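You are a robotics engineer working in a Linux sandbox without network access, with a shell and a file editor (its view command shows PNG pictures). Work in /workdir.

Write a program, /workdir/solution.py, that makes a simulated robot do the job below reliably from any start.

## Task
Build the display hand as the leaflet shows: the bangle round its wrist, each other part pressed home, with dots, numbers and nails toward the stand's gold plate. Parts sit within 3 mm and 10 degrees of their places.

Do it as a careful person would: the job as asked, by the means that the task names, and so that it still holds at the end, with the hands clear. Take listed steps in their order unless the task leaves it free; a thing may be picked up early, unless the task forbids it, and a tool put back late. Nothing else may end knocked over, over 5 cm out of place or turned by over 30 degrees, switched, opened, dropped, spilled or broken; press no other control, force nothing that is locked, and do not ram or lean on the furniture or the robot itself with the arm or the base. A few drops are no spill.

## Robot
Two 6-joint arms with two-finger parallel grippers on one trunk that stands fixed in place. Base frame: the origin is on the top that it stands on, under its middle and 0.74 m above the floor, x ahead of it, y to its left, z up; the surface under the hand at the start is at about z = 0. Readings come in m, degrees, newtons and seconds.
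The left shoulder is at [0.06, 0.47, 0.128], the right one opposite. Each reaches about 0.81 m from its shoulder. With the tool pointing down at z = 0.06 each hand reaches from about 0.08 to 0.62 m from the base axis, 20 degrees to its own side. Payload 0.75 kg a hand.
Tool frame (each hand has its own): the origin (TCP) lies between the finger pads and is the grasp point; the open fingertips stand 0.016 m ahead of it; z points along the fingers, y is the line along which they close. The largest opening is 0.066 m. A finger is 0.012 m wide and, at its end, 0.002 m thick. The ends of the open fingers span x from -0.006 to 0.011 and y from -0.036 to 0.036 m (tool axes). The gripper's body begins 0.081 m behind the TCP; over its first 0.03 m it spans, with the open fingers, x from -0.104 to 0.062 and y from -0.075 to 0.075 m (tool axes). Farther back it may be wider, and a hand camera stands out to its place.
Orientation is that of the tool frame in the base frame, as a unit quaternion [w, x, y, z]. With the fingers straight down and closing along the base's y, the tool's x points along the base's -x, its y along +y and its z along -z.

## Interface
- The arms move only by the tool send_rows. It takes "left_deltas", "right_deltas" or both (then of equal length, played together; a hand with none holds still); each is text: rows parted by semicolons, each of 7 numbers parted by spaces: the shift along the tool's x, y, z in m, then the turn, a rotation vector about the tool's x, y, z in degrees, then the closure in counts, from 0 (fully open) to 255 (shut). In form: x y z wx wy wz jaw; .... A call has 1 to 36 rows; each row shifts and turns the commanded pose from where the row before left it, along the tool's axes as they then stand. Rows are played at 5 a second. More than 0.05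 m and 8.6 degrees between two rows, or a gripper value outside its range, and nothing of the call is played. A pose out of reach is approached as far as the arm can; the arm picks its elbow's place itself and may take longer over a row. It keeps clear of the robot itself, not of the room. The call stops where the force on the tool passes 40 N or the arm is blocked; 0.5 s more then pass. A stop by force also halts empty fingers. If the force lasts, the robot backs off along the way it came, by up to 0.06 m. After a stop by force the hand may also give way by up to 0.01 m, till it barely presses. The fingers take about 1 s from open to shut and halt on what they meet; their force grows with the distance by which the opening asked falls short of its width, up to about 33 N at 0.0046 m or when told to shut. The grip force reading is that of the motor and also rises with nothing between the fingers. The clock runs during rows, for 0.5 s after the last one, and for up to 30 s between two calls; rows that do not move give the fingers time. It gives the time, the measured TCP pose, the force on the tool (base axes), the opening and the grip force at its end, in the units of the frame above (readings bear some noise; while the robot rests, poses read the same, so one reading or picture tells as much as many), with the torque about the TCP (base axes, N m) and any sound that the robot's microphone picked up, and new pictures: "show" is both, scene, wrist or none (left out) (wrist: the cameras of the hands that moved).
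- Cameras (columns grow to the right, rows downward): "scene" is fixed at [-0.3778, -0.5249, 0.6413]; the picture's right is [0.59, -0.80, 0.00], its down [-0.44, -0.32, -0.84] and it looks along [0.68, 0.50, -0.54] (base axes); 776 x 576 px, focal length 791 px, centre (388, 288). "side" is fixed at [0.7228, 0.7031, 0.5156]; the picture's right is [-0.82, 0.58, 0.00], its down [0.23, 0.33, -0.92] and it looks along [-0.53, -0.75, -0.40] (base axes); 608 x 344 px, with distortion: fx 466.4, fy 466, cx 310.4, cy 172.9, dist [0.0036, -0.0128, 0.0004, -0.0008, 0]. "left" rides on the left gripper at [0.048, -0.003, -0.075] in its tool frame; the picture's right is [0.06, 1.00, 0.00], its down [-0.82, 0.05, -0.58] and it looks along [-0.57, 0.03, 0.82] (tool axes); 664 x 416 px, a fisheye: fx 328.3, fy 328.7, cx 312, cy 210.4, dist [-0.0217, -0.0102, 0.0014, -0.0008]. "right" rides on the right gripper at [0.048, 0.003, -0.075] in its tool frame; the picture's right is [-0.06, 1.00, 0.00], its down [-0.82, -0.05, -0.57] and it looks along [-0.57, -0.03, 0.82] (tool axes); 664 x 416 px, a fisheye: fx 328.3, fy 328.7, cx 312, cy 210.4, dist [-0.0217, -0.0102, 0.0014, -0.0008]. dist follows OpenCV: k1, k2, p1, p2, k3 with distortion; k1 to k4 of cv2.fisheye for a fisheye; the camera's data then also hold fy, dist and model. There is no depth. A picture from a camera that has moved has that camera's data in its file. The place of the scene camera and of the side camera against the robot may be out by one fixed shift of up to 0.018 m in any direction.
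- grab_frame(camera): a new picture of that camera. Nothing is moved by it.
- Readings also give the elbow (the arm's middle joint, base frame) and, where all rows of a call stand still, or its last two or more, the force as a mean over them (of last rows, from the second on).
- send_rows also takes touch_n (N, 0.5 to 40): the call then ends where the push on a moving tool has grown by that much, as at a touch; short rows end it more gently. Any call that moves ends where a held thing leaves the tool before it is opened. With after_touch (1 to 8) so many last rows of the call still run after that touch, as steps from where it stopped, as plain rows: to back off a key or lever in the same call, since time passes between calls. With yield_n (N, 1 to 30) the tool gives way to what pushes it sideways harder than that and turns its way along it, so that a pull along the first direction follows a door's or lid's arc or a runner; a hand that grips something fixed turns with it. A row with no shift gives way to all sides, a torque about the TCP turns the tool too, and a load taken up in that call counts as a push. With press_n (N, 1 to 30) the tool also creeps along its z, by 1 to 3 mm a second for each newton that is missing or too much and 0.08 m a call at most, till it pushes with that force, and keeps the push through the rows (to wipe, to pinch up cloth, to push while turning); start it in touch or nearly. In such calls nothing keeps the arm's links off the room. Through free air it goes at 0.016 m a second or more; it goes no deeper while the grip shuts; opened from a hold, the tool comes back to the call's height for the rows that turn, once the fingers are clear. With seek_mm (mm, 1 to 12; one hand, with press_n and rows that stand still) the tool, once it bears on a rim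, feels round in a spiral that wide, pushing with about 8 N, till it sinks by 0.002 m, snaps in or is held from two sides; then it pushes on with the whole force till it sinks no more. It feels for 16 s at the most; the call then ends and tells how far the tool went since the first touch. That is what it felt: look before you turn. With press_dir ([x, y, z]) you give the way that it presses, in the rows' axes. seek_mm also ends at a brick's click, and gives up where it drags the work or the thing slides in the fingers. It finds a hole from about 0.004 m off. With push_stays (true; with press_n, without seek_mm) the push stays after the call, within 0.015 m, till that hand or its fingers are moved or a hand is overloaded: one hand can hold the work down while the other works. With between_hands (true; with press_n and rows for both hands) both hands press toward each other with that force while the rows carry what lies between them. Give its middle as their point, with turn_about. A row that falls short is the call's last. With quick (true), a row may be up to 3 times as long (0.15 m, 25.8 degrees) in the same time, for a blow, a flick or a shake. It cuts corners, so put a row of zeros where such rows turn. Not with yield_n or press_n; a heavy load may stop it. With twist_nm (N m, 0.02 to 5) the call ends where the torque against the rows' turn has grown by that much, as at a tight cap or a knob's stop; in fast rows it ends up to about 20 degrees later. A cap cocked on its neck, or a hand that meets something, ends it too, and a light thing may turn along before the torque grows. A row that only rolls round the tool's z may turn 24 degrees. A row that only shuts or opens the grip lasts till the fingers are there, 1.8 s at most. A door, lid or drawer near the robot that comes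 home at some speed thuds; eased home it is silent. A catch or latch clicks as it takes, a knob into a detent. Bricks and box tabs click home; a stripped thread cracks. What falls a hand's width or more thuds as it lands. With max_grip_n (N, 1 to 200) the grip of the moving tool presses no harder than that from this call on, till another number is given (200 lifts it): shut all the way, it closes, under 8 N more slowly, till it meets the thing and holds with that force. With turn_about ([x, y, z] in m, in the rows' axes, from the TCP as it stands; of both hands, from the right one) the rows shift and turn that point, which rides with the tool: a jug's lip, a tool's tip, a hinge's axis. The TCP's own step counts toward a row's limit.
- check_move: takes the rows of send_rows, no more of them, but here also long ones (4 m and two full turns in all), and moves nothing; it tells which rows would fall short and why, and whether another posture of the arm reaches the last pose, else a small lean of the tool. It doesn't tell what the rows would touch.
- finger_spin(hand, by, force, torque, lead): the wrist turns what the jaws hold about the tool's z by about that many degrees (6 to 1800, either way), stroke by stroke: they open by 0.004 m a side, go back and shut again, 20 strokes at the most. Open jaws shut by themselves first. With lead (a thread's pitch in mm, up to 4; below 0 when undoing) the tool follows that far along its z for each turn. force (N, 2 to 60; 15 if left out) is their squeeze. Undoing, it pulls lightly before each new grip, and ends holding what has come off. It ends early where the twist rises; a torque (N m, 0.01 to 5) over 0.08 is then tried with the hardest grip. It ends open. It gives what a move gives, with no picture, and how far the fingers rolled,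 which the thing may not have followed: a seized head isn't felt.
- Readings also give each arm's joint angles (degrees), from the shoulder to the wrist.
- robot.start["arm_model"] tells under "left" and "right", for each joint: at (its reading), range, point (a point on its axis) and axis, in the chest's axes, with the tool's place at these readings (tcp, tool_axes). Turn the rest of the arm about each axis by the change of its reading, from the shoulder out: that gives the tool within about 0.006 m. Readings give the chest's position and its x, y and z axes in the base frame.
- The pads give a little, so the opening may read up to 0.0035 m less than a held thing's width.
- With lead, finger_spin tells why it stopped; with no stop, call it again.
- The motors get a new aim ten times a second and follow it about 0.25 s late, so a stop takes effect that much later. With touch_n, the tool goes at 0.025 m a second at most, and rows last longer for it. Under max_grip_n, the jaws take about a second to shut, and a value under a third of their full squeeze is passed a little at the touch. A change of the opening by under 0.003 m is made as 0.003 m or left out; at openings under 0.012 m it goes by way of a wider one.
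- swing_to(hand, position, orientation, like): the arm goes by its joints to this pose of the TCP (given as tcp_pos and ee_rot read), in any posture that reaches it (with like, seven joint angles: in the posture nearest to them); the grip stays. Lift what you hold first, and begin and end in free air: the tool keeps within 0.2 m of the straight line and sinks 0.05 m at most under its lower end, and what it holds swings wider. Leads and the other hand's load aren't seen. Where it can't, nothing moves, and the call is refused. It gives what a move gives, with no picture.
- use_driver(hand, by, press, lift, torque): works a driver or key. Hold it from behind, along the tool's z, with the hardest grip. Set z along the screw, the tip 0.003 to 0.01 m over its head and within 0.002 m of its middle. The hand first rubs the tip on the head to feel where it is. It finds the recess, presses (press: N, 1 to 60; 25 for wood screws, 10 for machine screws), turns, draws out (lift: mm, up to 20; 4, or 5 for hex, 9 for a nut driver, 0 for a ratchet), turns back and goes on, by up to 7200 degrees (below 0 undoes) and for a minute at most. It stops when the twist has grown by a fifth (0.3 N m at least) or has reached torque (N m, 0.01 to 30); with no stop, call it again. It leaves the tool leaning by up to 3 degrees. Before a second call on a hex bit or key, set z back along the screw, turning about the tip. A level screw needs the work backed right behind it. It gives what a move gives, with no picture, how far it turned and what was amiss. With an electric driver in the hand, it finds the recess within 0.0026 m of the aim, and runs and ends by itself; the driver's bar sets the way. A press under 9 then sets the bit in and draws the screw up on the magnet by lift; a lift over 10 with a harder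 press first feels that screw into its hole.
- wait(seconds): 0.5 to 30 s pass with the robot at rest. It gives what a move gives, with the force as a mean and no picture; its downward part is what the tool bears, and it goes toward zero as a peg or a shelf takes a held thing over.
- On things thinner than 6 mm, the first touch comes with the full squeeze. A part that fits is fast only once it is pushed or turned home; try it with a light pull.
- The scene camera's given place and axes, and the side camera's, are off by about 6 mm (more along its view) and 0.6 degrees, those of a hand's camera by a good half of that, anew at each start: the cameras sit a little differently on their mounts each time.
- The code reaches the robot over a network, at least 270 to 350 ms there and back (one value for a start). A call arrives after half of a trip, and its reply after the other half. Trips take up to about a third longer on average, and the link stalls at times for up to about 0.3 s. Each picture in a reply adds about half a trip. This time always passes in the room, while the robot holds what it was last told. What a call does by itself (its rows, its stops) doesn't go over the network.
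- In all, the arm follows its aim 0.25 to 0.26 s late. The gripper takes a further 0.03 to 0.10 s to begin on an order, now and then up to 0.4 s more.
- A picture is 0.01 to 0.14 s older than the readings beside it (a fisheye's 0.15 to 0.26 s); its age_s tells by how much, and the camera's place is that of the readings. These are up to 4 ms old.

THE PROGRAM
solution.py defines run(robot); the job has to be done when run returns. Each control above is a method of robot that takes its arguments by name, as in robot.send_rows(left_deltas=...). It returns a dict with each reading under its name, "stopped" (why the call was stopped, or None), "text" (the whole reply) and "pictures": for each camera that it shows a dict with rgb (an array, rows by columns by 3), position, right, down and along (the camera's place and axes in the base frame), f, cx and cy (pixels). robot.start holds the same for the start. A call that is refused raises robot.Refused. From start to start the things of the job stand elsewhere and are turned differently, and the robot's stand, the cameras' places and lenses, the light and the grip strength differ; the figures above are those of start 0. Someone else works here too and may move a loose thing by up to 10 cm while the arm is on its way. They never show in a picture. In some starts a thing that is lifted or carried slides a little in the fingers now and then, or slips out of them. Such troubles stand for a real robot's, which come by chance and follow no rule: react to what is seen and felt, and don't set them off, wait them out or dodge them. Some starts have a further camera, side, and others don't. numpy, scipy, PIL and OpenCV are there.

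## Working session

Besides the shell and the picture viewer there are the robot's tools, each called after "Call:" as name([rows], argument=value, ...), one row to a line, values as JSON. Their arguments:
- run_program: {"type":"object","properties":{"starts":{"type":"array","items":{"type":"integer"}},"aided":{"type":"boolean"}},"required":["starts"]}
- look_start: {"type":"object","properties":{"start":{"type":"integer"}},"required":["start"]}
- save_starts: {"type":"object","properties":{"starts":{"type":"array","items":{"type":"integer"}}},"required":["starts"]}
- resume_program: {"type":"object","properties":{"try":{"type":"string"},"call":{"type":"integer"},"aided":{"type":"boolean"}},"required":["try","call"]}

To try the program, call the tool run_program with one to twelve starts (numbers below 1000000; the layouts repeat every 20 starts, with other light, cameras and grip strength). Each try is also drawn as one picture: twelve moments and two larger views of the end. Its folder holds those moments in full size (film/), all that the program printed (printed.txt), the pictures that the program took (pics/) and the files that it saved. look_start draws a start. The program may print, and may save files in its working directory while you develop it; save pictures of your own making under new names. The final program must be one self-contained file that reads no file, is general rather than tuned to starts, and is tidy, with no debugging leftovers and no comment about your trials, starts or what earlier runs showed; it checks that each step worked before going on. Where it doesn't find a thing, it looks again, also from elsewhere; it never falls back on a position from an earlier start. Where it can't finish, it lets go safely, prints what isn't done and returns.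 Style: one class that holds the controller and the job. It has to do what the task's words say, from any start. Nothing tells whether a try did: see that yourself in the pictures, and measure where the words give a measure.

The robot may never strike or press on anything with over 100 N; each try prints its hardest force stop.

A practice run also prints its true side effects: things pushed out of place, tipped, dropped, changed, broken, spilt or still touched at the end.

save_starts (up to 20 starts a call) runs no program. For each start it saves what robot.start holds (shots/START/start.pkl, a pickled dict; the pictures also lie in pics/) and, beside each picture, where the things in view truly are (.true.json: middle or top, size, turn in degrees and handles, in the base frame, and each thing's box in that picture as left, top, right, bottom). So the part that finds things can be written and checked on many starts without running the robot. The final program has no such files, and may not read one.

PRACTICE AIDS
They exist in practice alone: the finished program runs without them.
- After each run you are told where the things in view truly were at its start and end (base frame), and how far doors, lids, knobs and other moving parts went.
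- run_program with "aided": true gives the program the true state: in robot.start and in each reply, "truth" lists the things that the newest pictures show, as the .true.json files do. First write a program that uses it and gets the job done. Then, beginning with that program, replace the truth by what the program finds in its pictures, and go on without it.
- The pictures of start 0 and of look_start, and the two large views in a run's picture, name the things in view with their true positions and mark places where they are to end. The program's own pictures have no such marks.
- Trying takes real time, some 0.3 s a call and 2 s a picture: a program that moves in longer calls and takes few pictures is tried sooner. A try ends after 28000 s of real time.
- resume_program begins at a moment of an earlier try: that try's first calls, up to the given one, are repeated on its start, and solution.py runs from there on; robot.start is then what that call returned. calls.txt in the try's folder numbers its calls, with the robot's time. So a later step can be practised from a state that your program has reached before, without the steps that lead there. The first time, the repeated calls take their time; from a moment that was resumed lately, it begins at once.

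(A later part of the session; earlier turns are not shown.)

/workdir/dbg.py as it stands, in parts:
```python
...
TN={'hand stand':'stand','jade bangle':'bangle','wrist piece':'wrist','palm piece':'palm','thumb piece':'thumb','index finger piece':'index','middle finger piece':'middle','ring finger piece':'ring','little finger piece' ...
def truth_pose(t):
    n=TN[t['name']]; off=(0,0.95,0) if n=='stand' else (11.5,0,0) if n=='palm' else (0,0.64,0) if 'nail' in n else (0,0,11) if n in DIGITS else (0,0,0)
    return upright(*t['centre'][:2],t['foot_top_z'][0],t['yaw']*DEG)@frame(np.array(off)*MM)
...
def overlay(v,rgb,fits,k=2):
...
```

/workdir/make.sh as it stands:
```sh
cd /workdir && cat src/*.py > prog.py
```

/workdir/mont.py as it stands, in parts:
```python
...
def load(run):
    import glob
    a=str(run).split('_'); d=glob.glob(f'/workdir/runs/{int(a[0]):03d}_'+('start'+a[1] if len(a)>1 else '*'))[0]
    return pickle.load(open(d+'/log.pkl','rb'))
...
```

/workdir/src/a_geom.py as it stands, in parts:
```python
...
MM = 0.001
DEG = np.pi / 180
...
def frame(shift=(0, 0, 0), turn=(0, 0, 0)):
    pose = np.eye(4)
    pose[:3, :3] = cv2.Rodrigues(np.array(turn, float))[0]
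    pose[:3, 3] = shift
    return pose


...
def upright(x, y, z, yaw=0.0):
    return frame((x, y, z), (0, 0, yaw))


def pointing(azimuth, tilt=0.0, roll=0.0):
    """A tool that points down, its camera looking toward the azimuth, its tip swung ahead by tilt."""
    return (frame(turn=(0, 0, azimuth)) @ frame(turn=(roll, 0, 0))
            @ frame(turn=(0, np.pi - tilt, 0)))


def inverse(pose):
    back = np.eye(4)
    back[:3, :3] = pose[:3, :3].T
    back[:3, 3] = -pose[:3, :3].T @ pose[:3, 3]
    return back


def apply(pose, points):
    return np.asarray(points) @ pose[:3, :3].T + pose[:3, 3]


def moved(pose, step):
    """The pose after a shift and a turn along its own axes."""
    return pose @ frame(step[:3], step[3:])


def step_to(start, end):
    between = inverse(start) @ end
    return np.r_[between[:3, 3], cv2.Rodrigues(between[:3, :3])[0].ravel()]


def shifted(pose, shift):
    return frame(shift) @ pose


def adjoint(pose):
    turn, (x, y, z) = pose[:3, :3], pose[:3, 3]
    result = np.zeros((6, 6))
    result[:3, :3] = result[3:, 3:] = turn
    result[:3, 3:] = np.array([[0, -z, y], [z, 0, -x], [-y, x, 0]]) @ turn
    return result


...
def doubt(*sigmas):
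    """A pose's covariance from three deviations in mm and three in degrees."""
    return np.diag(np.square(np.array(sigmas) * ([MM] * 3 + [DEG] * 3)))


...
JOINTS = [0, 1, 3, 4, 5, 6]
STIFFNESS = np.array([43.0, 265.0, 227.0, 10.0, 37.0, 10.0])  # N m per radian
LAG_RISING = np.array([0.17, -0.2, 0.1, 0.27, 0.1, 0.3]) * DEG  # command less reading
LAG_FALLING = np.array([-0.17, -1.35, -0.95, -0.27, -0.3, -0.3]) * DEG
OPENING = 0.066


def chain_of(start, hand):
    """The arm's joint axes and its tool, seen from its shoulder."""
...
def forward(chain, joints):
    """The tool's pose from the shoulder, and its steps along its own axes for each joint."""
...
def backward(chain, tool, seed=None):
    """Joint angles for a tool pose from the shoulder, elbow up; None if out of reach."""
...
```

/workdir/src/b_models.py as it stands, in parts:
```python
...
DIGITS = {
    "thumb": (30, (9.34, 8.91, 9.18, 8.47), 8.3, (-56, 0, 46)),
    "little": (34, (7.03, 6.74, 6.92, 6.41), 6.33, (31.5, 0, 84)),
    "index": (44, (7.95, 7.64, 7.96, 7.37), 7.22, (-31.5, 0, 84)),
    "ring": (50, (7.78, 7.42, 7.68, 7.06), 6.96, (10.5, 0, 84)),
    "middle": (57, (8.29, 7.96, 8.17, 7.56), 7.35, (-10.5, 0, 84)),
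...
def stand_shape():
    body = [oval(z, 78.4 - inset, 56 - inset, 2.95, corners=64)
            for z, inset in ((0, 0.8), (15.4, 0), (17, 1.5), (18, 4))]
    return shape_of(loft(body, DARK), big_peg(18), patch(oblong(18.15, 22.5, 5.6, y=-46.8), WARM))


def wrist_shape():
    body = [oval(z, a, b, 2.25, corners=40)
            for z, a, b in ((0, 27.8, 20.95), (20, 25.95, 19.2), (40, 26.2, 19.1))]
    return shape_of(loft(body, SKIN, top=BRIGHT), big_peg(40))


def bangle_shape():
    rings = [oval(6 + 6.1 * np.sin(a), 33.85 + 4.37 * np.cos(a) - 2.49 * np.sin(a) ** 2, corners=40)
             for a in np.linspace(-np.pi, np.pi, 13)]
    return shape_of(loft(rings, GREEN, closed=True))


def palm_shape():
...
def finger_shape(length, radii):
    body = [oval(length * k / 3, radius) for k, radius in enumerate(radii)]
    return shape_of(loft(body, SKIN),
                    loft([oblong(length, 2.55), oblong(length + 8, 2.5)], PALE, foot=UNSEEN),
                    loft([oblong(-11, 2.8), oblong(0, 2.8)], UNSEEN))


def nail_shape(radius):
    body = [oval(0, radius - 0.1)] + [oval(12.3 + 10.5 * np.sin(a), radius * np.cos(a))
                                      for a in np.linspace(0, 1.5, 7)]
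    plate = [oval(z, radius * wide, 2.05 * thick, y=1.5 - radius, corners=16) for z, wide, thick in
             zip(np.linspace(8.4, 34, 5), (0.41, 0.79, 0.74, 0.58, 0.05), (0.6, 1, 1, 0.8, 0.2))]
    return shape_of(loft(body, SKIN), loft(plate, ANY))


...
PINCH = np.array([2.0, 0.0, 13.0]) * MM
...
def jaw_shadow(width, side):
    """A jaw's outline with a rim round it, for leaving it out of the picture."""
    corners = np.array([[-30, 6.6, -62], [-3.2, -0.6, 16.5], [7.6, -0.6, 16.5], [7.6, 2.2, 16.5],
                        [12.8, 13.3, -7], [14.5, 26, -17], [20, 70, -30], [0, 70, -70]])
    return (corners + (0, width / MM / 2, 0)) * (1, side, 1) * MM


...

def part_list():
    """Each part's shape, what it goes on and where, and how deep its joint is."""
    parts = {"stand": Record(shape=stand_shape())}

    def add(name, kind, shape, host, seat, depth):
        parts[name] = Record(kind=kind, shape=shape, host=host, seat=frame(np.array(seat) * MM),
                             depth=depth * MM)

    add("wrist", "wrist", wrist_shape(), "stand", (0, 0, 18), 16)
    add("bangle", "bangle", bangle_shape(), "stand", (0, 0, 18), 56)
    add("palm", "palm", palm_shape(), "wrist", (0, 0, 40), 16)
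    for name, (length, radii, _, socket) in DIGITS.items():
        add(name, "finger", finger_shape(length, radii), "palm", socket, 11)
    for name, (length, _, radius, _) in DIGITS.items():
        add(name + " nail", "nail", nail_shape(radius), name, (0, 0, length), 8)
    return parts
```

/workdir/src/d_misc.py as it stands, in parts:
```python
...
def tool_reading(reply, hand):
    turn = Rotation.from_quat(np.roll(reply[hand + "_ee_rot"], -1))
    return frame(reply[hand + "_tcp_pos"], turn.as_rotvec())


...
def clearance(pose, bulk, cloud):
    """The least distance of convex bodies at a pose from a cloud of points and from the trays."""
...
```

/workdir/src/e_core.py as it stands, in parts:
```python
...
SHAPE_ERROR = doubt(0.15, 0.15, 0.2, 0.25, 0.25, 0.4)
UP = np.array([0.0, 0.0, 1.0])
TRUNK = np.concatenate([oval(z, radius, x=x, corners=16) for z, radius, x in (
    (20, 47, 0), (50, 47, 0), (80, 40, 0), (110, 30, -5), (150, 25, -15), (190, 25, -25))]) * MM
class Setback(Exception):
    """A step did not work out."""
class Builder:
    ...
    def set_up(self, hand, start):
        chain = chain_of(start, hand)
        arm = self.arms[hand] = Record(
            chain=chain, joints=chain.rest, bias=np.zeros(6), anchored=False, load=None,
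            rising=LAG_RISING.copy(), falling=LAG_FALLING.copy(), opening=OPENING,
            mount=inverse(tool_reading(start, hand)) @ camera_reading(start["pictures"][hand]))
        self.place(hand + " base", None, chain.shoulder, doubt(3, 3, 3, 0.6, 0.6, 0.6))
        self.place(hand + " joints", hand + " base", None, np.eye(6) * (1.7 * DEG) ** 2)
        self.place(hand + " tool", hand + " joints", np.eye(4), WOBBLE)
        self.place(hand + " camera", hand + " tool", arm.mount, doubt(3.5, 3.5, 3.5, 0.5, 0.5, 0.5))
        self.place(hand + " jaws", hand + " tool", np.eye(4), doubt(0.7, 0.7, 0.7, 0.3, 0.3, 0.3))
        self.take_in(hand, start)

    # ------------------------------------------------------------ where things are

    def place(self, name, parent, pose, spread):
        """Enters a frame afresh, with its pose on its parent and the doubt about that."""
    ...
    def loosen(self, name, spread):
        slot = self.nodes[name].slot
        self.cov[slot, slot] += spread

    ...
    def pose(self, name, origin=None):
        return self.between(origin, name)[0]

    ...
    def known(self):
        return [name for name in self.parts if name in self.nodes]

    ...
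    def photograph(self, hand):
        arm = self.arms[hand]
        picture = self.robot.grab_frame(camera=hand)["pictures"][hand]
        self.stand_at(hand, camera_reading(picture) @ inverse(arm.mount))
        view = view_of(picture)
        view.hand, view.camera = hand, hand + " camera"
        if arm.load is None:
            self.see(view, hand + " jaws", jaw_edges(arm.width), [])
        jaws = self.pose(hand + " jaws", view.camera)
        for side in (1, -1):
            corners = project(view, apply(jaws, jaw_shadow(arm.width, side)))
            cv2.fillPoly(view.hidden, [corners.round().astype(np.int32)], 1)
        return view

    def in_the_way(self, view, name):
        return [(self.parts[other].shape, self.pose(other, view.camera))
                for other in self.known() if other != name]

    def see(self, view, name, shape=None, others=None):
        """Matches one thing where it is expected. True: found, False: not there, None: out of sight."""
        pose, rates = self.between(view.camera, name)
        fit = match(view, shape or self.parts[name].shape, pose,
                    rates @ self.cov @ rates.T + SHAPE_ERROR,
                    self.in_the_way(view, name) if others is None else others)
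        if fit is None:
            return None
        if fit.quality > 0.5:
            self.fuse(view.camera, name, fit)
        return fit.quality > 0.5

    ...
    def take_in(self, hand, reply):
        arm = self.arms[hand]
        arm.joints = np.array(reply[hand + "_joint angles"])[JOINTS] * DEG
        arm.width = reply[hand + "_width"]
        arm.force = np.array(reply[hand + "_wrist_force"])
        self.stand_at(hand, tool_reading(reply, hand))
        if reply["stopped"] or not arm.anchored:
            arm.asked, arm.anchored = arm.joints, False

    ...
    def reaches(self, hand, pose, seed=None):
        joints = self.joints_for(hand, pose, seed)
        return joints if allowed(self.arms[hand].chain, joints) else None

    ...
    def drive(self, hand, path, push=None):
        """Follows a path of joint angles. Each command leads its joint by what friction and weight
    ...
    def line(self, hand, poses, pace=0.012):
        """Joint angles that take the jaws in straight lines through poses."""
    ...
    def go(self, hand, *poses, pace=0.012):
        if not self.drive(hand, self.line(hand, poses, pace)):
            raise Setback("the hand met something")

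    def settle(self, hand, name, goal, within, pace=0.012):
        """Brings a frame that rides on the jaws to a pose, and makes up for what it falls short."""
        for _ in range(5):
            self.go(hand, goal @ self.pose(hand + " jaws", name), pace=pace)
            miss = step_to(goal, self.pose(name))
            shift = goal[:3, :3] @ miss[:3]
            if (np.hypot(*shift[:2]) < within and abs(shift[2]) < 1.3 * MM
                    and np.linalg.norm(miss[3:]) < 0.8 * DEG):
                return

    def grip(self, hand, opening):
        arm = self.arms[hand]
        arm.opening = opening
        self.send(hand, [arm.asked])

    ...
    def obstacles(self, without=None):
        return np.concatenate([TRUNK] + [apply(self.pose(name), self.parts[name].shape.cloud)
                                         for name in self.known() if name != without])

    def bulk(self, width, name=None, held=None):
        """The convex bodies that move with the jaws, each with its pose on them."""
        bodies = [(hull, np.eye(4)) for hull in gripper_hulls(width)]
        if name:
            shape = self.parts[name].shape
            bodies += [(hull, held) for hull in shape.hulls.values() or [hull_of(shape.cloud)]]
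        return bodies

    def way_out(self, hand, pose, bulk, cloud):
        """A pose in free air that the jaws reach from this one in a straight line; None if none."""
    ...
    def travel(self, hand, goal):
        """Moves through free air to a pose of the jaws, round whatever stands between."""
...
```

View /workdir/v/m.png

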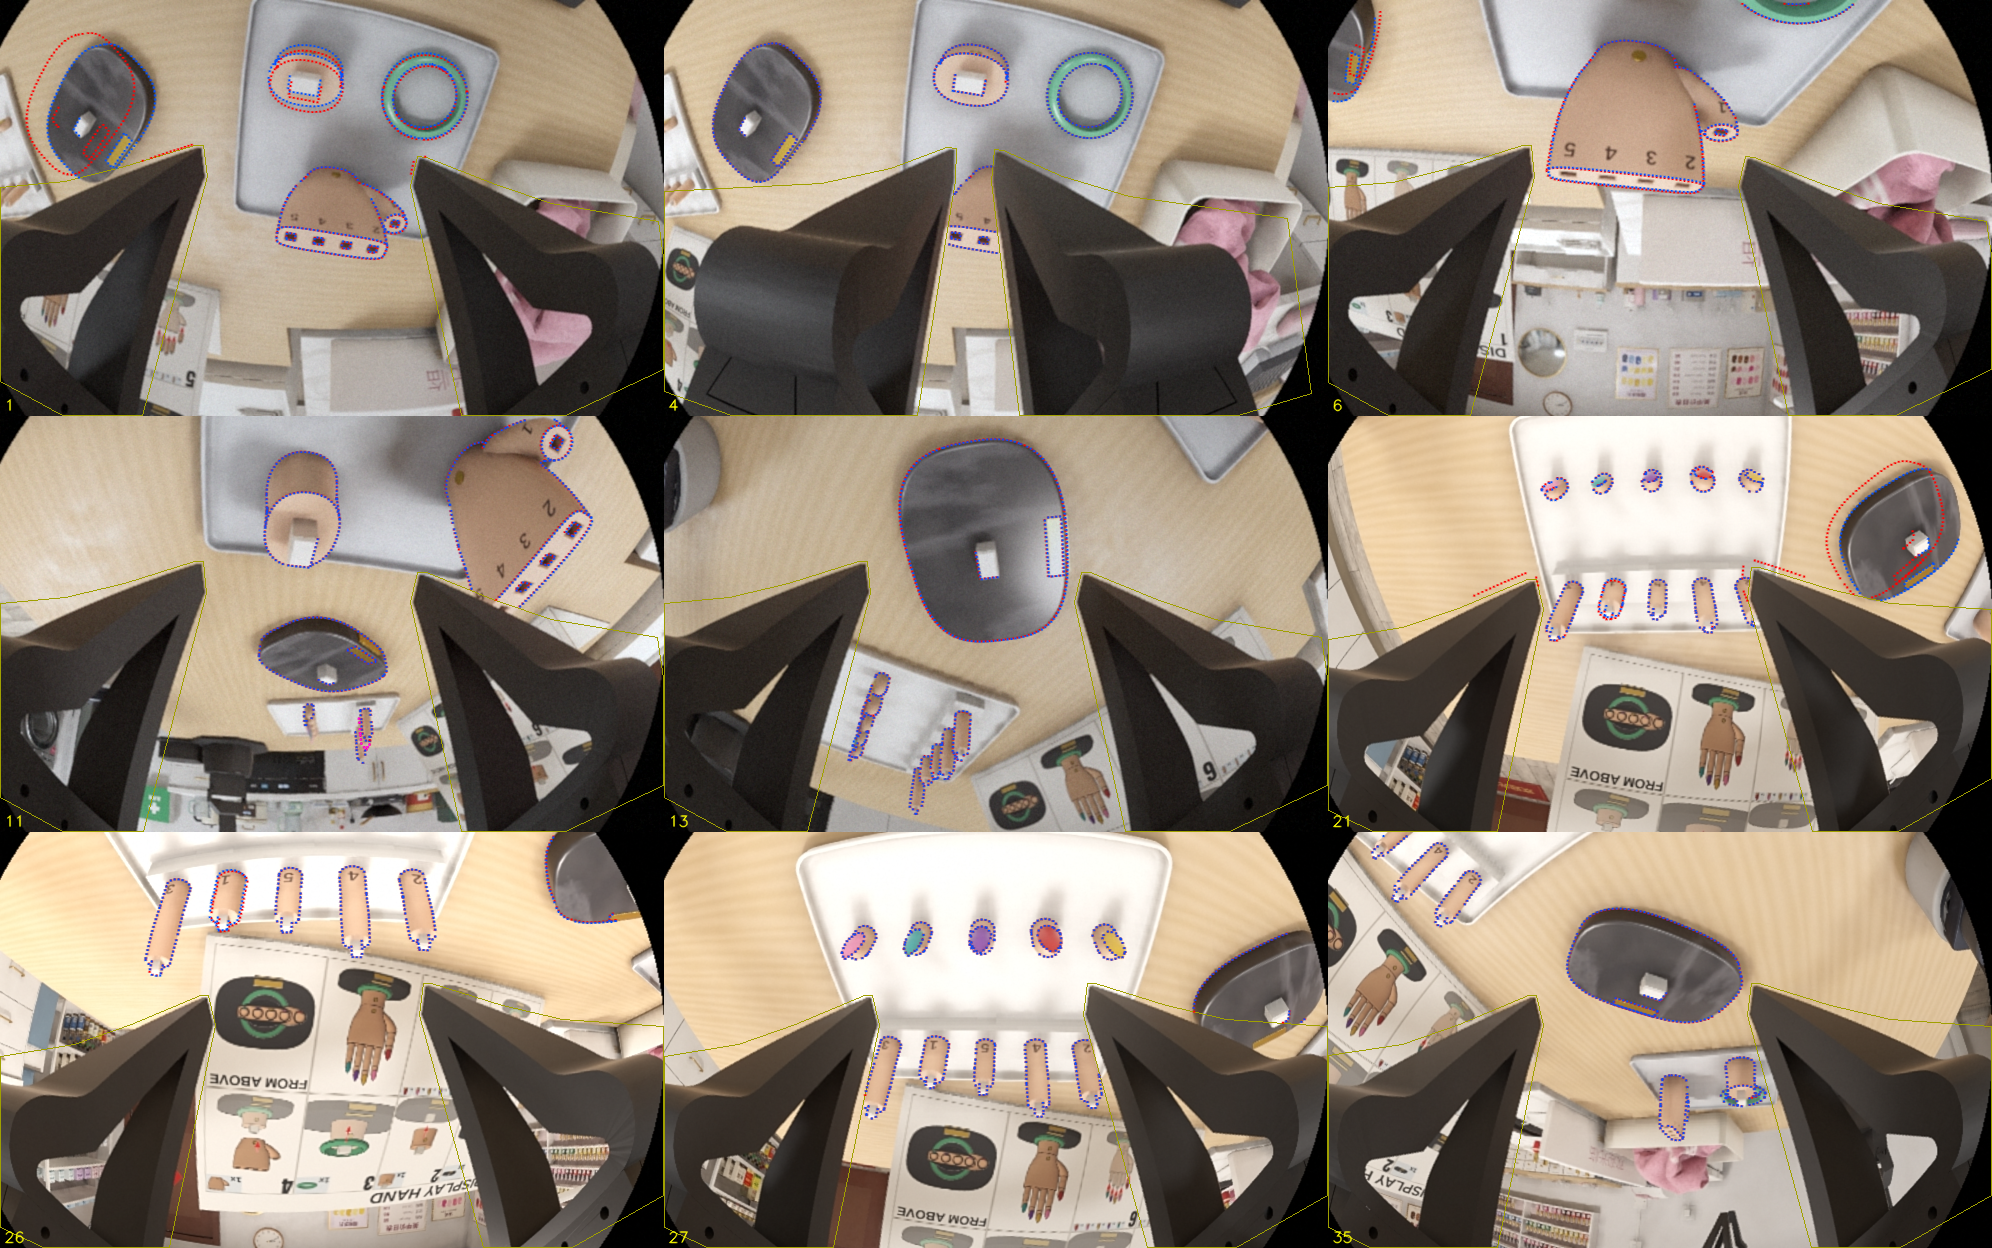

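```bash
cd /workdir/src && python3 - <<'E'
p='e_core.py'; s=open(p).read()
s=s.replace("doubt(3, 3, 3, 0.6, 0.6, 0.6))","doubt(4, 4, 2, 0.5, 0.5, 0.5))")
s=s.replace("None, np.eye(6) * (1.7 * DEG) ** 2)","None, np.diag(JOINT_ERROR ** 2))")
s=s.replace("""self.place(hand + " jaws", hand + " tool", np.eye(4), doubt(0.7, 0.7, 0.7, 0.3, 0.3, 0.3))""","""self.place(hand + " jaws", hand + " tool", frame((1.05 * MM, 0.15 * MM, -0.27 * MM)),
                   doubt(0.4, 0.4, 0.4, 0.25, 0.25, 0.25))""")
s=s.replace("""        self.take_in(hand, start)

""","""        self.take_in(hand, start)

""")
s=s.replace("""        view.hand, view.camera = hand, hand + " camera"
""","""        view.hand, view.camera = hand, hand + " camera"
        self.dbg_view(view, picture)  #dbg
""")
s=s.replace("""        if fit is None:
            return None
        if fit.quality""","""        self.dbg_fit(view, name, shape, pose, fit, others)  #dbg
        if fit is None:
            return None
        if fit.quality""")
s=s.replace("""            if (np.hypot(*shift[:2]) < within""","""            self.note('  settle', name, shift / MM, miss[3:] / DEG, 'F', self.arms[hand].force)  #dbg
            if (np.hypot(*shift[:2]) < within""")
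open(p,'w').write(s)
p='a_geom.py'; s=open(p).read()
s=s.replace("OPENING = 0.066\n","JOINT_ERROR = np.array([1.0, 0.7, 0.7, 3.0, 2.5, 3.0]) * DEG  # of the readings\nOPENING = 0.066\n")
open(p,'w').write(s)
p='b_models.py'; s=open(p).read()
s=s.replace("[12.8, 13.3, -7], [14.5, 26, -17], [20, 70, -30], [0, 70, -70]]","[12.8, 14, -9.5], [14, 24, -23], [20, 90, -52], [-10, 90, -90]]")
i=s.index("def part_list():")
s=s[:i]+'''def part_list():
    """Each part's shape, what it goes on and where, how deep its joint is and how it is pinched."""
    parts = {"stand": Record(kind="stand", shape=stand_shape())}

    def add(name, kind, shape, host, seat, depth, pinches, width):
        parts[name] = Record(kind=kind, shape=shape, host=host, seat=frame(np.array(seat) * MM),
                             depth=depth * MM, pinches=np.array(pinches) * MM, width=width * MM)

    add("wrist", "wrist", wrist_shape(), "stand", (0, 0, 18), 16, [(0, 0, 46.5)], 12.3)
    add("bangle", "bangle", bangle_shape(), "stand", (0, 0, 18), 56,
        [(0, 33.85, 8.3), (0, -33.85, 8.3)], 8.7)
    add("palm", "palm", palm_shape(), "wrist", (0, 0, 40), 16, [(0, 0, 74)], 24)
    for name, (length, radii, _, socket) in DIGITS.items():
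        add(name, "finger", finger_shape(length, radii), "palm", socket, 11, [(0, 0, length - 5)],
            2 * radii[3] + 0.5)
    for name, (length, _, radius, _) in DIGITS.items():
        add(name + " nail", "nail", nail_shape(radius), name, (0, 0, length), 8, [(0, 0, 9.5)],
            2 * radius)
    return parts


def grasps_of(part):
    """The poses that the jaws may take on a part, each with how awkward it is."""
    tilts, rolls = (0, 10, 18, 26, 34), (0,)
    azimuths = range(0, 360, 15) if part.kind in ("finger", "nail") else (0, 180)
    if part.kind == "palm":
        rolls = (0, -7, 7)
    for pinch, azimuth, tilt, roll in product(part.pinches, azimuths, tilts, rolls):
        awkward = ((tilt - 5) / 20) ** 2 + abs(roll) / 3
        if part.kind == "bangle":
            roll = -20 * np.sign(pinch[1]) * np.cos(azimuth * DEG)
        yield awkward, frame(pinch) @ pointing(azimuth * DEG, tilt * DEG, roll * DEG) @ frame(-PINCH)


'''
open(p,'w').write(s)
E
cat > f_job.py <<'E'
    # ------------------------------------------------------------ fitting one part

    def seat(self, name, above=0.0):
        part = self.parts[name]
        return self.pose(part.host) @ part.seat @ frame(UP * above)

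    def bend(self, hand, joints, point):
        """What the joint commands must lead by for each newton of push straight down at a point."""
        arm = self.arms[hand]
        tool, rates = forward(arm.chain, joints + arm.bias)
        tool = self.nodes[hand + " base"].pose @ tool
        spot = inverse(tool) @ frame(point)
        return -(adjoint(inverse(spot)) @ rates)[2] / STIFFNESS

    def plan(self, hand, name):
        """Chooses a grasp that reaches the part and its seat and leaves room for the jaws at both."""
        part = self.parts[name]
        wide, loose = (self.bulk(part.width + 2 * spare) for spare in SPARE[part.kind])
        seat, hover = self.seat(name), self.seat(name, part.depth + GAP)
        now, rest = self.obstacles(), self.obstacles(name)
        after = np.r_[rest, apply(seat, part.shape.cloud)]
        options = []
        for awkward, grasp in grasps_of(part):
            joints = self.reaches(hand, hover @ grasp)
            if joints is None or self.reaches(hand, seat @ grasp, joints) is None:
                continue
            room = min(clearance(seat @ grasp, loose, rest), clearance(hover @ grasp, loose, rest))
            awkward += (np.sum((30 * self.bend(hand, joints, hover[:3, 3]) / (5 * DEG)) ** 2)
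                        + max(0, 50 - joints[2] / DEG) ** 2 / 150 + max(0, 5 - room / MM) ** 2 / 4
                        + (joints[5] / (170 * DEG)) ** 2)
            for spin in np.arange(4 if part.kind == "bangle" else 1) * np.pi / 2:
                options += [(awkward, spin, grasp)] * int(room > 0.5 * MM)
        for awkward, spin, grasp in sorted(options, key=lambda option: option[:2]):
            here = self.pose(name) @ upright(0, 0, 0, spin)
            held = self.bulk(part.width, name, inverse(grasp))
            legs = ((here @ grasp, wide, now), (shifted(here, UP * LIFT[part.kind]) @ grasp, held, rest),
                    (hover @ grasp, held, rest), (seat @ grasp, loose, after))
            if (clearance(here @ grasp, wide, rest) > 1 * MM
                    and all(self.way_out(hand, *leg) is not None for leg in legs)):
                self.spin(name, spin)
                self.note('plan', name, 'cost %.2f' % awkward, 'spin', spin, 'z', grasp[:3, 2], 'y', grasp[:3, 1], 'q', self.reaches(hand, hover @ grasp) / DEG)  #dbg
                return grasp
        raise Setback("no grasp reaches both the part and its seat")

    def spin(self, name, angle):
        node, turn = self.nodes[name], upright(0, 0, 0, angle)
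        node.pose = node.pose @ turn
        self.cov[node.slot] = adjoint(inverse(turn)) @ self.cov[node.slot]
        self.cov[:, node.slot] = self.cov[:, node.slot] @ adjoint(inverse(turn)).T

    def outside(self, hand, pose):
        """The way out from a pose for the jaws as they are, with what they hold."""
        arm = self.arms[hand]
        held = self.pose(arm.load, hand + " jaws") if arm.load else None
        width = self.parts[arm.load].width if arm.load else arm.opening
        free = self.way_out(hand, pose, self.bulk(width, arm.load, held), self.obstacles(arm.load))
        return shifted(pose, UP * 30 * MM) if free is None else free

    def near(self, name, within):
        centre = self.pose(name)[:2, 3]
        return [other for other in self.known()
                if np.linalg.norm(self.pose(other)[:2, 3] - centre) < within]

    def pick(self, hand, name):
        part, arm, jaws = self.parts[name], self.arms[hand], hand + " jaws"
        grasp = self.plan(hand, name)
        arm.opening = part.width + 2 * SPARE[part.kind][0]
        entry = inverse(self.pose(name)) @ self.outside(hand, self.pose(name) @ grasp)
        self.travel(hand, self.pose(name) @ entry)
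        if not self.look(hand, self.near(name, 0.15))[name]:
            raise Setback("it is not where it was")
        self.go(hand, self.pose(name) @ entry, self.pose(name) @ shifted(grasp, UP * 2 * MM))
        self.settle(hand, jaws, self.pose(name) @ grasp, 0.8 * MM)
        self.grip(hand, 0.0)
        self.note('gripped', arm.width / MM, 'want', part.width / MM, 'F', arm.force, step_to(grasp, self.pose(jaws, name)) / U)  #dbg
        if not -4.5 * MM < arm.width - part.width < 2.5 * MM:
            raise Setback("the jaws missed it")
        held = self.pose(name, jaws)
        held[1, 3] -= (held @ grasp @ frame(PINCH))[1, 3]
        arm.load = name
        self.place(name, jaws, held, np.zeros((6, 6)))
        self.loosen_grip(hand, doubt(0.7, 0.3, 0.9, 0.8, 1.2, 1.0))
        lifted = shifted(self.pose(jaws), UP * LIFT[part.kind])
        self.go(hand, lifted, self.outside(hand, lifted))
        self.note('lifted', arm.width / MM, 'F', arm.force)  #dbg

    def loosen_grip(self, hand, spread):
        """Adds doubt about the held part, given along the jaws' axes at their tips."""
        name = self.arms[hand].load
        carry = adjoint(self.pose(hand + " jaws", name) @ frame(PINCH))
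        self.loosen(name, carry @ spread @ carry.T)

    def bring(self, hand, name):
        part, jaws = self.parts[name], hand + " jaws"
        entry = self.outside(hand, self.seat(name, part.depth + GAP) @ self.pose(jaws, name))
        entry = inverse(self.pose(part.host)) @ entry @ self.pose(name, jaws)
        self.travel(hand, self.pose(part.host) @ entry @ self.pose(jaws, name))
        self.loosen("stand", doubt(0.5, 0.5, 0, 0, 0, 0.4))
        self.loosen_grip(hand, doubt(0.3, 0.1, 0.3, 0.3, 0.6, 0.3))
        self.look(hand, ["stand"] + self.built + [name])
        self.go(hand, self.pose(part.host) @ entry @ self.pose(jaws, name))
        self.settle(hand, name, self.seat(name, part.depth + GAP), 1.0 * MM)
        self.look(hand, ["stand"] + self.built + [name])
        self.settle(hand, name, self.seat(name, part.depth + GAP / 2), 0.35 * MM)

    def proud(self, name):
        """How far the held part still stands off its seat."""
        return (inverse(self.seat(name)) @ self.pose(name))[2, 3]

    def press(self, hand, name, above, force):
        arm = self.arms[hand]
        goal = self.seat(name, above)
        path = self.line(hand, [goal @ self.pose(hand + " jaws", name)], 0.004)
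        done = self.drive(hand, path, force * self.bend(hand, path[-1], goal[:3, 3]))
        self.note('  press to %.1f with %d' % (above / MM, force), done, step_to(self.seat(name), self.pose(name)) / U, 'F', arm.force, 'w %.1f' % (arm.width / MM), self.dbg_text())  #dbg

    def insert(self, hand, name):
        part = self.parts[name]
        self.press(hand, name, part.depth - 4 * MM, 0)
        for force in (0, 0, 8, 16, 24, 30, 30):
            self.press(hand, name, max(self.proud(name) - 6 * MM, -0.5 * MM), force)
            if force >= 24 and self.proud(name) < 0.5 * MM:
                break
        self.press(hand, name, self.proud(name), 0)

    def lower(self, hand, name):
        self.settle(hand, name, self.seat(name, 42 * MM), 0.6 * MM)
        self.look(hand, ["stand"] + self.built + [name])
        self.settle(hand, name, self.seat(name, 38 * MM), 0.6 * MM)
        for above in (25, 12, 5, 1):
            self.press(hand, name, above * MM, 0)

    def release(self, hand, name):
        part, arm = self.parts[name], self.arms[hand]
        self.grip(hand, part.width + 2 * SPARE[part.kind][1])
        arm.load = None
        spread = doubt(3, 3, 2, 2, 2, 1) if part.kind == "bangle" else doubt(0.3, 0.3, 1.5, 0.5, 0.5, 1.5)
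        self.place(name, part.host, part.seat, spread)
        self.loosen("stand", doubt(1.5, 1.5, 0, 0, 0, 1.5))
        self.built.append(name)
        self.go(hand, self.outside(hand, self.pose(hand + " jaws")))
        self.look(hand, ["stand"] + self.built)
        self.note('seated', name, step_to(self.seat(name), self.pose(name)) / U)  #dbg

    def fit(self, hand, name):
        self.pick(hand, name)
        self.bring(hand, name)
        (self.lower if name == "bangle" else self.insert)(hand, name)
        self.release(hand, name)

E
cat > g_main.py <<'E'
    def survey(self, hand):
        side = 1 if hand == "left" else -1
        self.arms[hand].opening = OPENING
        for x, y, azimuth in ((0.24, 0.22, -20), (0.17, 0.1, -50)):
            self.travel(hand, frame((x, y * side, 0.19)) @ pointing(azimuth * side * DEG, 5 * DEG))
            self.look(hand, self.known())

    def park(self, hand):
        side = 1 if hand == "left" else -1
        self.travel(hand, frame((0.25, 0.31 * side, 0.22)) @ pointing(-30 * side * DEG))

    def build(self):
        self.park("right")
        self.survey("left")
        for name in ("wrist", "bangle", "palm"):
            self.fit("left", name)
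        self.park("left")
        self.survey("right")
        for name in list(self.parts)[4:]:
            self.fit("right", name)
        self.park("right")


def run(robot):
    Builder(robot).build()
E
python3 - <<'E'
p='e_core.py'; s=open(p).read()
s=s.replace("UP = np.array([0.0, 0.0, 1.0])\n","""GAP = 5 * MM
# The jaws' play on each side before the grip and after it, and the first straight lift.
SPARE = {"wrist": (7 * MM, 3 * MM), "bangle": (3.5 * MM, 2.2 * MM), "palm": (7 * MM, 4 * MM),
         "finger": (6 * MM, 2.5 * MM), "nail": (6 * MM, 2.5 * MM)}
LIFT = {"wrist": 16 * MM, "bangle": 16 * MM, "palm": 16 * MM, "finger": 18 * MM, "nail": 16 * MM}
UP = np.array([0.0, 0.0, 1.0])
U = np.array([MM] * 3 + [DEG] * 3)  #dbg
""")
open(p,'w').write(s)
E
cd /workdir && cat >> dbg.py <<'E'
import pickle,time,traceback,os
np.set_printoptions(precision=1,suppress=True,linewidth=200)
class Tap:
    def __init__(s,robot): s.robot=robot; s.start=robot.start; s.Refused=robot.Refused; s.log=[('start',{},robot.start)]; s.T={}; s.last=robot.start; s.grab(robot.start)
    def grab(s,r):
        for t in r.get('truth',[]):
            if t['name'] in TN: s.T[TN[t['name']]]=t
        if 'time' in r: s.last=r
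    def __getattr__(s,k):
        def f(**a):
            r=getattr(s.robot,k)(**a); s.log.append((k,a,r)); s.grab(r); return r
        return f
class Dbg(Builder):
    def __init__(s,robot,save=True):
        s.shot=None; s.save=save; s.states={}; super().__init__(Tap(robot))
    def note(s,*a):
        s.flush(); print('[%d %.0f]'%(len(s.robot.log)-1,s.robot.last['time']),*a,flush=True)
    def dbg_text(s):
        t=s.robot.last['text'].split('\n'); return [l for l in t if not l.startswith(('time','left','right','chest','stops so far'))] or ''
    def dbg_view(s,view,picture):
        s.flush(); s.shot=(len(s.robot.log)-1,view,picture['rgb'],[],[])
    def dbg_fit(s,view,name,shape,pose,fit,others):
        if fit is None or s.shot is None: return
        s.shot[3].append((shape or s.parts[name].shape,pose,fit,s.in_the_way(view,name) if others is None else others))
        if 'jaws' not in name or fit.quality<0.7: s.shot[4].append('%s %.2f/%d/%.1f'%(name[:3]+'N'*('nail' in name),fit.quality,fit.count,np.linalg.norm(step_to(pose,fit.pose)[:3])/MM))
    def flush(s):
        if s.shot:
            n,view,rgb,fits,txt=s.shot; s.shot=None; print('[%d] look'%n,' '.join(txt),flush=True)
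            if s.save: cv2.imwrite('o%03d.jpg'%n,overlay(view,rgb,fits))
    def aid(s):
        for n in s.parts:
            if n in s.robot.T and n not in s.nodes: s.place(n,None,truth_pose(s.robot.T[n]),doubt(2,2,0.3,0.15,0.15,0.7))
    def photograph(s,hand):
        v=super().photograph(hand); s.aid(); return v
    def look(s,hand,names):
        v=s.photograph(hand); return {n:s.see(v,n) for n in names}
    def fit(s,hand,name):
        s.note('=====',name); super().fit(hand,name)
        t=s.robot.T.get(name); h=s.robot.T['stand']
        if t:
            st=truth_pose(h); goal=st@s.pose(s.parts[name].host,'stand')@s.parts[name].seat
            s.note('TRUTH',name,step_to(goal,truth_pose(t))/U,'tilt',t['tilt'],'stand',h['centre'],h['yaw'])
def dev_run(robot,cls=Dbg):
    b=cls(robot)
    try: b.aid(); b.build()
    except Exception: b.flush(); traceback.print_exc(file=__import__('sys').stdout)
    finally: b.flush(); pickle.dump(b.robot.log,open('log.pkl','wb'))
E
sh make.sh && cat > solution.py <<'E'
import sys; sys.path.insert(0,'/workdir')
from dbg import *
def run(robot): dev_run(robot)
E
cat > fake.py <<'E'
# kinematic stand-in for the robot: checks planning and rows without the simulator
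import sys,pickle,json,glob,time
from dbg import *
class Fake:
    class Refused(Exception): pass
    def __init__(s,n):
        s.start=pickle.load(open(f'/workdir/shots/{n}/start.pkl','rb')); s.t=0; s.ch={h:chain_of(s.start,h) for h in('left','right')}
        s.q={h:s.ch[h].rest.copy() for h in s.ch}; s.qc={h:s.q[h].copy() for h in s.ch}; s.w={h:0.066 for h in s.ch}; s.calls=0
        T={}
        for f in glob.glob(f'/workdir/shots/{n}/pics/*.true.json'):
            for t in json.load(open(f))['things']: T[t['name']]=t
        s.start['truth']=list(T.values())
    def reply(s):
        r=dict(time=s.t,stopped=None,text=''); s.calls+=1
        for h in s.ch:
            T=s.ch[h].shoulder@forward(s.ch[h],s.q[h])[0]
            r.update({h+'_tcp_pos':T[:3,3].round(4),h+'_ee_rot':np.roll(Rotation.from_matrix(T[:3,:3]).as_quat(),1).round(3),h+'_joint angles':np.insert(s.q[h]/DEG,2,0).round(1),h+'_width':s.w[h],h+'_wrist_force':[0,0,0]})
        return r
    def follow(s,h): s.q[h]=np.clip(s.q[h],s.qc[h]-LAG_RISING*1.1,s.qc[h]-LAG_FALLING*1.1)
    def swing_to(s,hand,position,orientation,like):
        s.qc[hand]=np.array(like)[JOINTS]*DEG; s.follow(hand); s.t+=1.5; return s.reply()
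    def send_rows(s,**k):
        for h in s.ch:
            for row in k.get(h+'_deltas','').split(';') if h+'_deltas' in k else []:
                v=np.array(row.split(),float); assert np.linalg.norm(v[:3])<=0.05 and np.linalg.norm(v[3:6])<=8.6
                s.qc[h]=backward(s.ch[h],moved(forward(s.ch[h],s.qc[h])[0],v[:6]*[1,1,1,DEG,DEG,DEG]),s.qc[h]); s.follow(h); s.t+=0.2
                s.w[h]=max(0.066*(1-v[6]/255),s.b.parts[s.b.now].width if v[6]==255 else 0)
        s.t+=0.9; return s.reply()
class Blind(Dbg):
    def look(s,hand,names): return {n:True for n in names}
    def fit(s,hand,name): s.now=name; Builder.fit(s,hand,name)
    def note(s,*a):
        if a[0]=='plan' and len(sys.argv)>2: print(*a)
for n in eval(sys.argv[1]):
    rb=Fake(n); b=rb.b=Blind(rb); b.aid(); t=time.time()
    if len(b.known())<14: print(n,'missing',set(b.parts)-set(b.known())); continue
    try: b.build(); print(n,'ok','sim %.0f s'%rb.t,rb.calls,'calls cpu %.0f'%(time.time()-t))
    except Setback as e: print(n,'FAIL',b.now,e,traceback.extract_tb(e.__traceback__)[-2].name)
E
python3 fake.py '[9]' v
```

```text
plan wrist cost 0.85 spin 0.0 z [-0.2  0.  -1. ] y [-0. -1.  0.] q [62.8 21.  86.8 -2.5 62.5 13.6]
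plan bangle cost 10.90 spin 1.5707963267948966 z [ 0.2 -0.3 -0.9] y [ 0.   0.9 -0.3] q [  72.    42.3   52.5  -14.7  102.  -157.2]
plan palm cost 0.66 spin 0.0 z [-0.  0. -1.] y [-0. -1.  0.] q [61.8 26.  65.3  0.  88.8 11.7]
plan thumb cost 1.78 spin 0.0 z [ 0.  0. -1.] y [0. 1. 0.] q [ 61.2  42.2  38.7  -0.   99.1 -68.8]
plan little cost 2.09 spin 0.0 z [ 0.1 -0.3 -1. ] y [1.  0.3 0. ] q [70.7 35.2 45.  -4.8 82.5 15.6]
plan index cost 1.60 spin 0.0 z [ 0.1 -0.2 -1. ] y [0.9 0.5 0. ] q [62.8 36.2 40.   1.2 93.9 -7. ]
plan ring cost 1.93 spin 0.0 z [ 0.1 -0.3 -1. ] y [1.  0.3 0. ] q [68.6 32.7 46.1 -4.2 83.6 13.4]
plan middle cost 3.54 spin 0.0 z [ 0.3 -0.2 -1. ] y [0.5 0.9 0. ] q [ 61.2  33.8  42.9  11.1  89.1 -37.6]
plan thumb nail cost 1.88 spin 0.0 z [ 0.2 -0.  -1. ] y [0.3 1.  0. ] q [ 57.9  35.6  48.8   8.3  90.1 -56.7]
plan little nail cost 11.81 spin 0.0 z [ 0.4 -0.1 -0.9] y [0.3 1.  0. ] q [ 61.8  35.9  43.6  20.6  84.6 -52.3]
plan index nail cost 5.13 spin 0.0 z [ 0.3 -0.1 -1. ] y [0.3 1.  0. ] q [ 57.8  35.5  40.2  15.1  94.2 -54.8]
plan ring nail cost 6.20 spin 0.0 z [-0.  -0.3 -1. ] y [ 1. -0.  0.] q [70.3 35.9 38.4 -9.  90.1 29.1]
9 FAIL ring nail no free way bring
```

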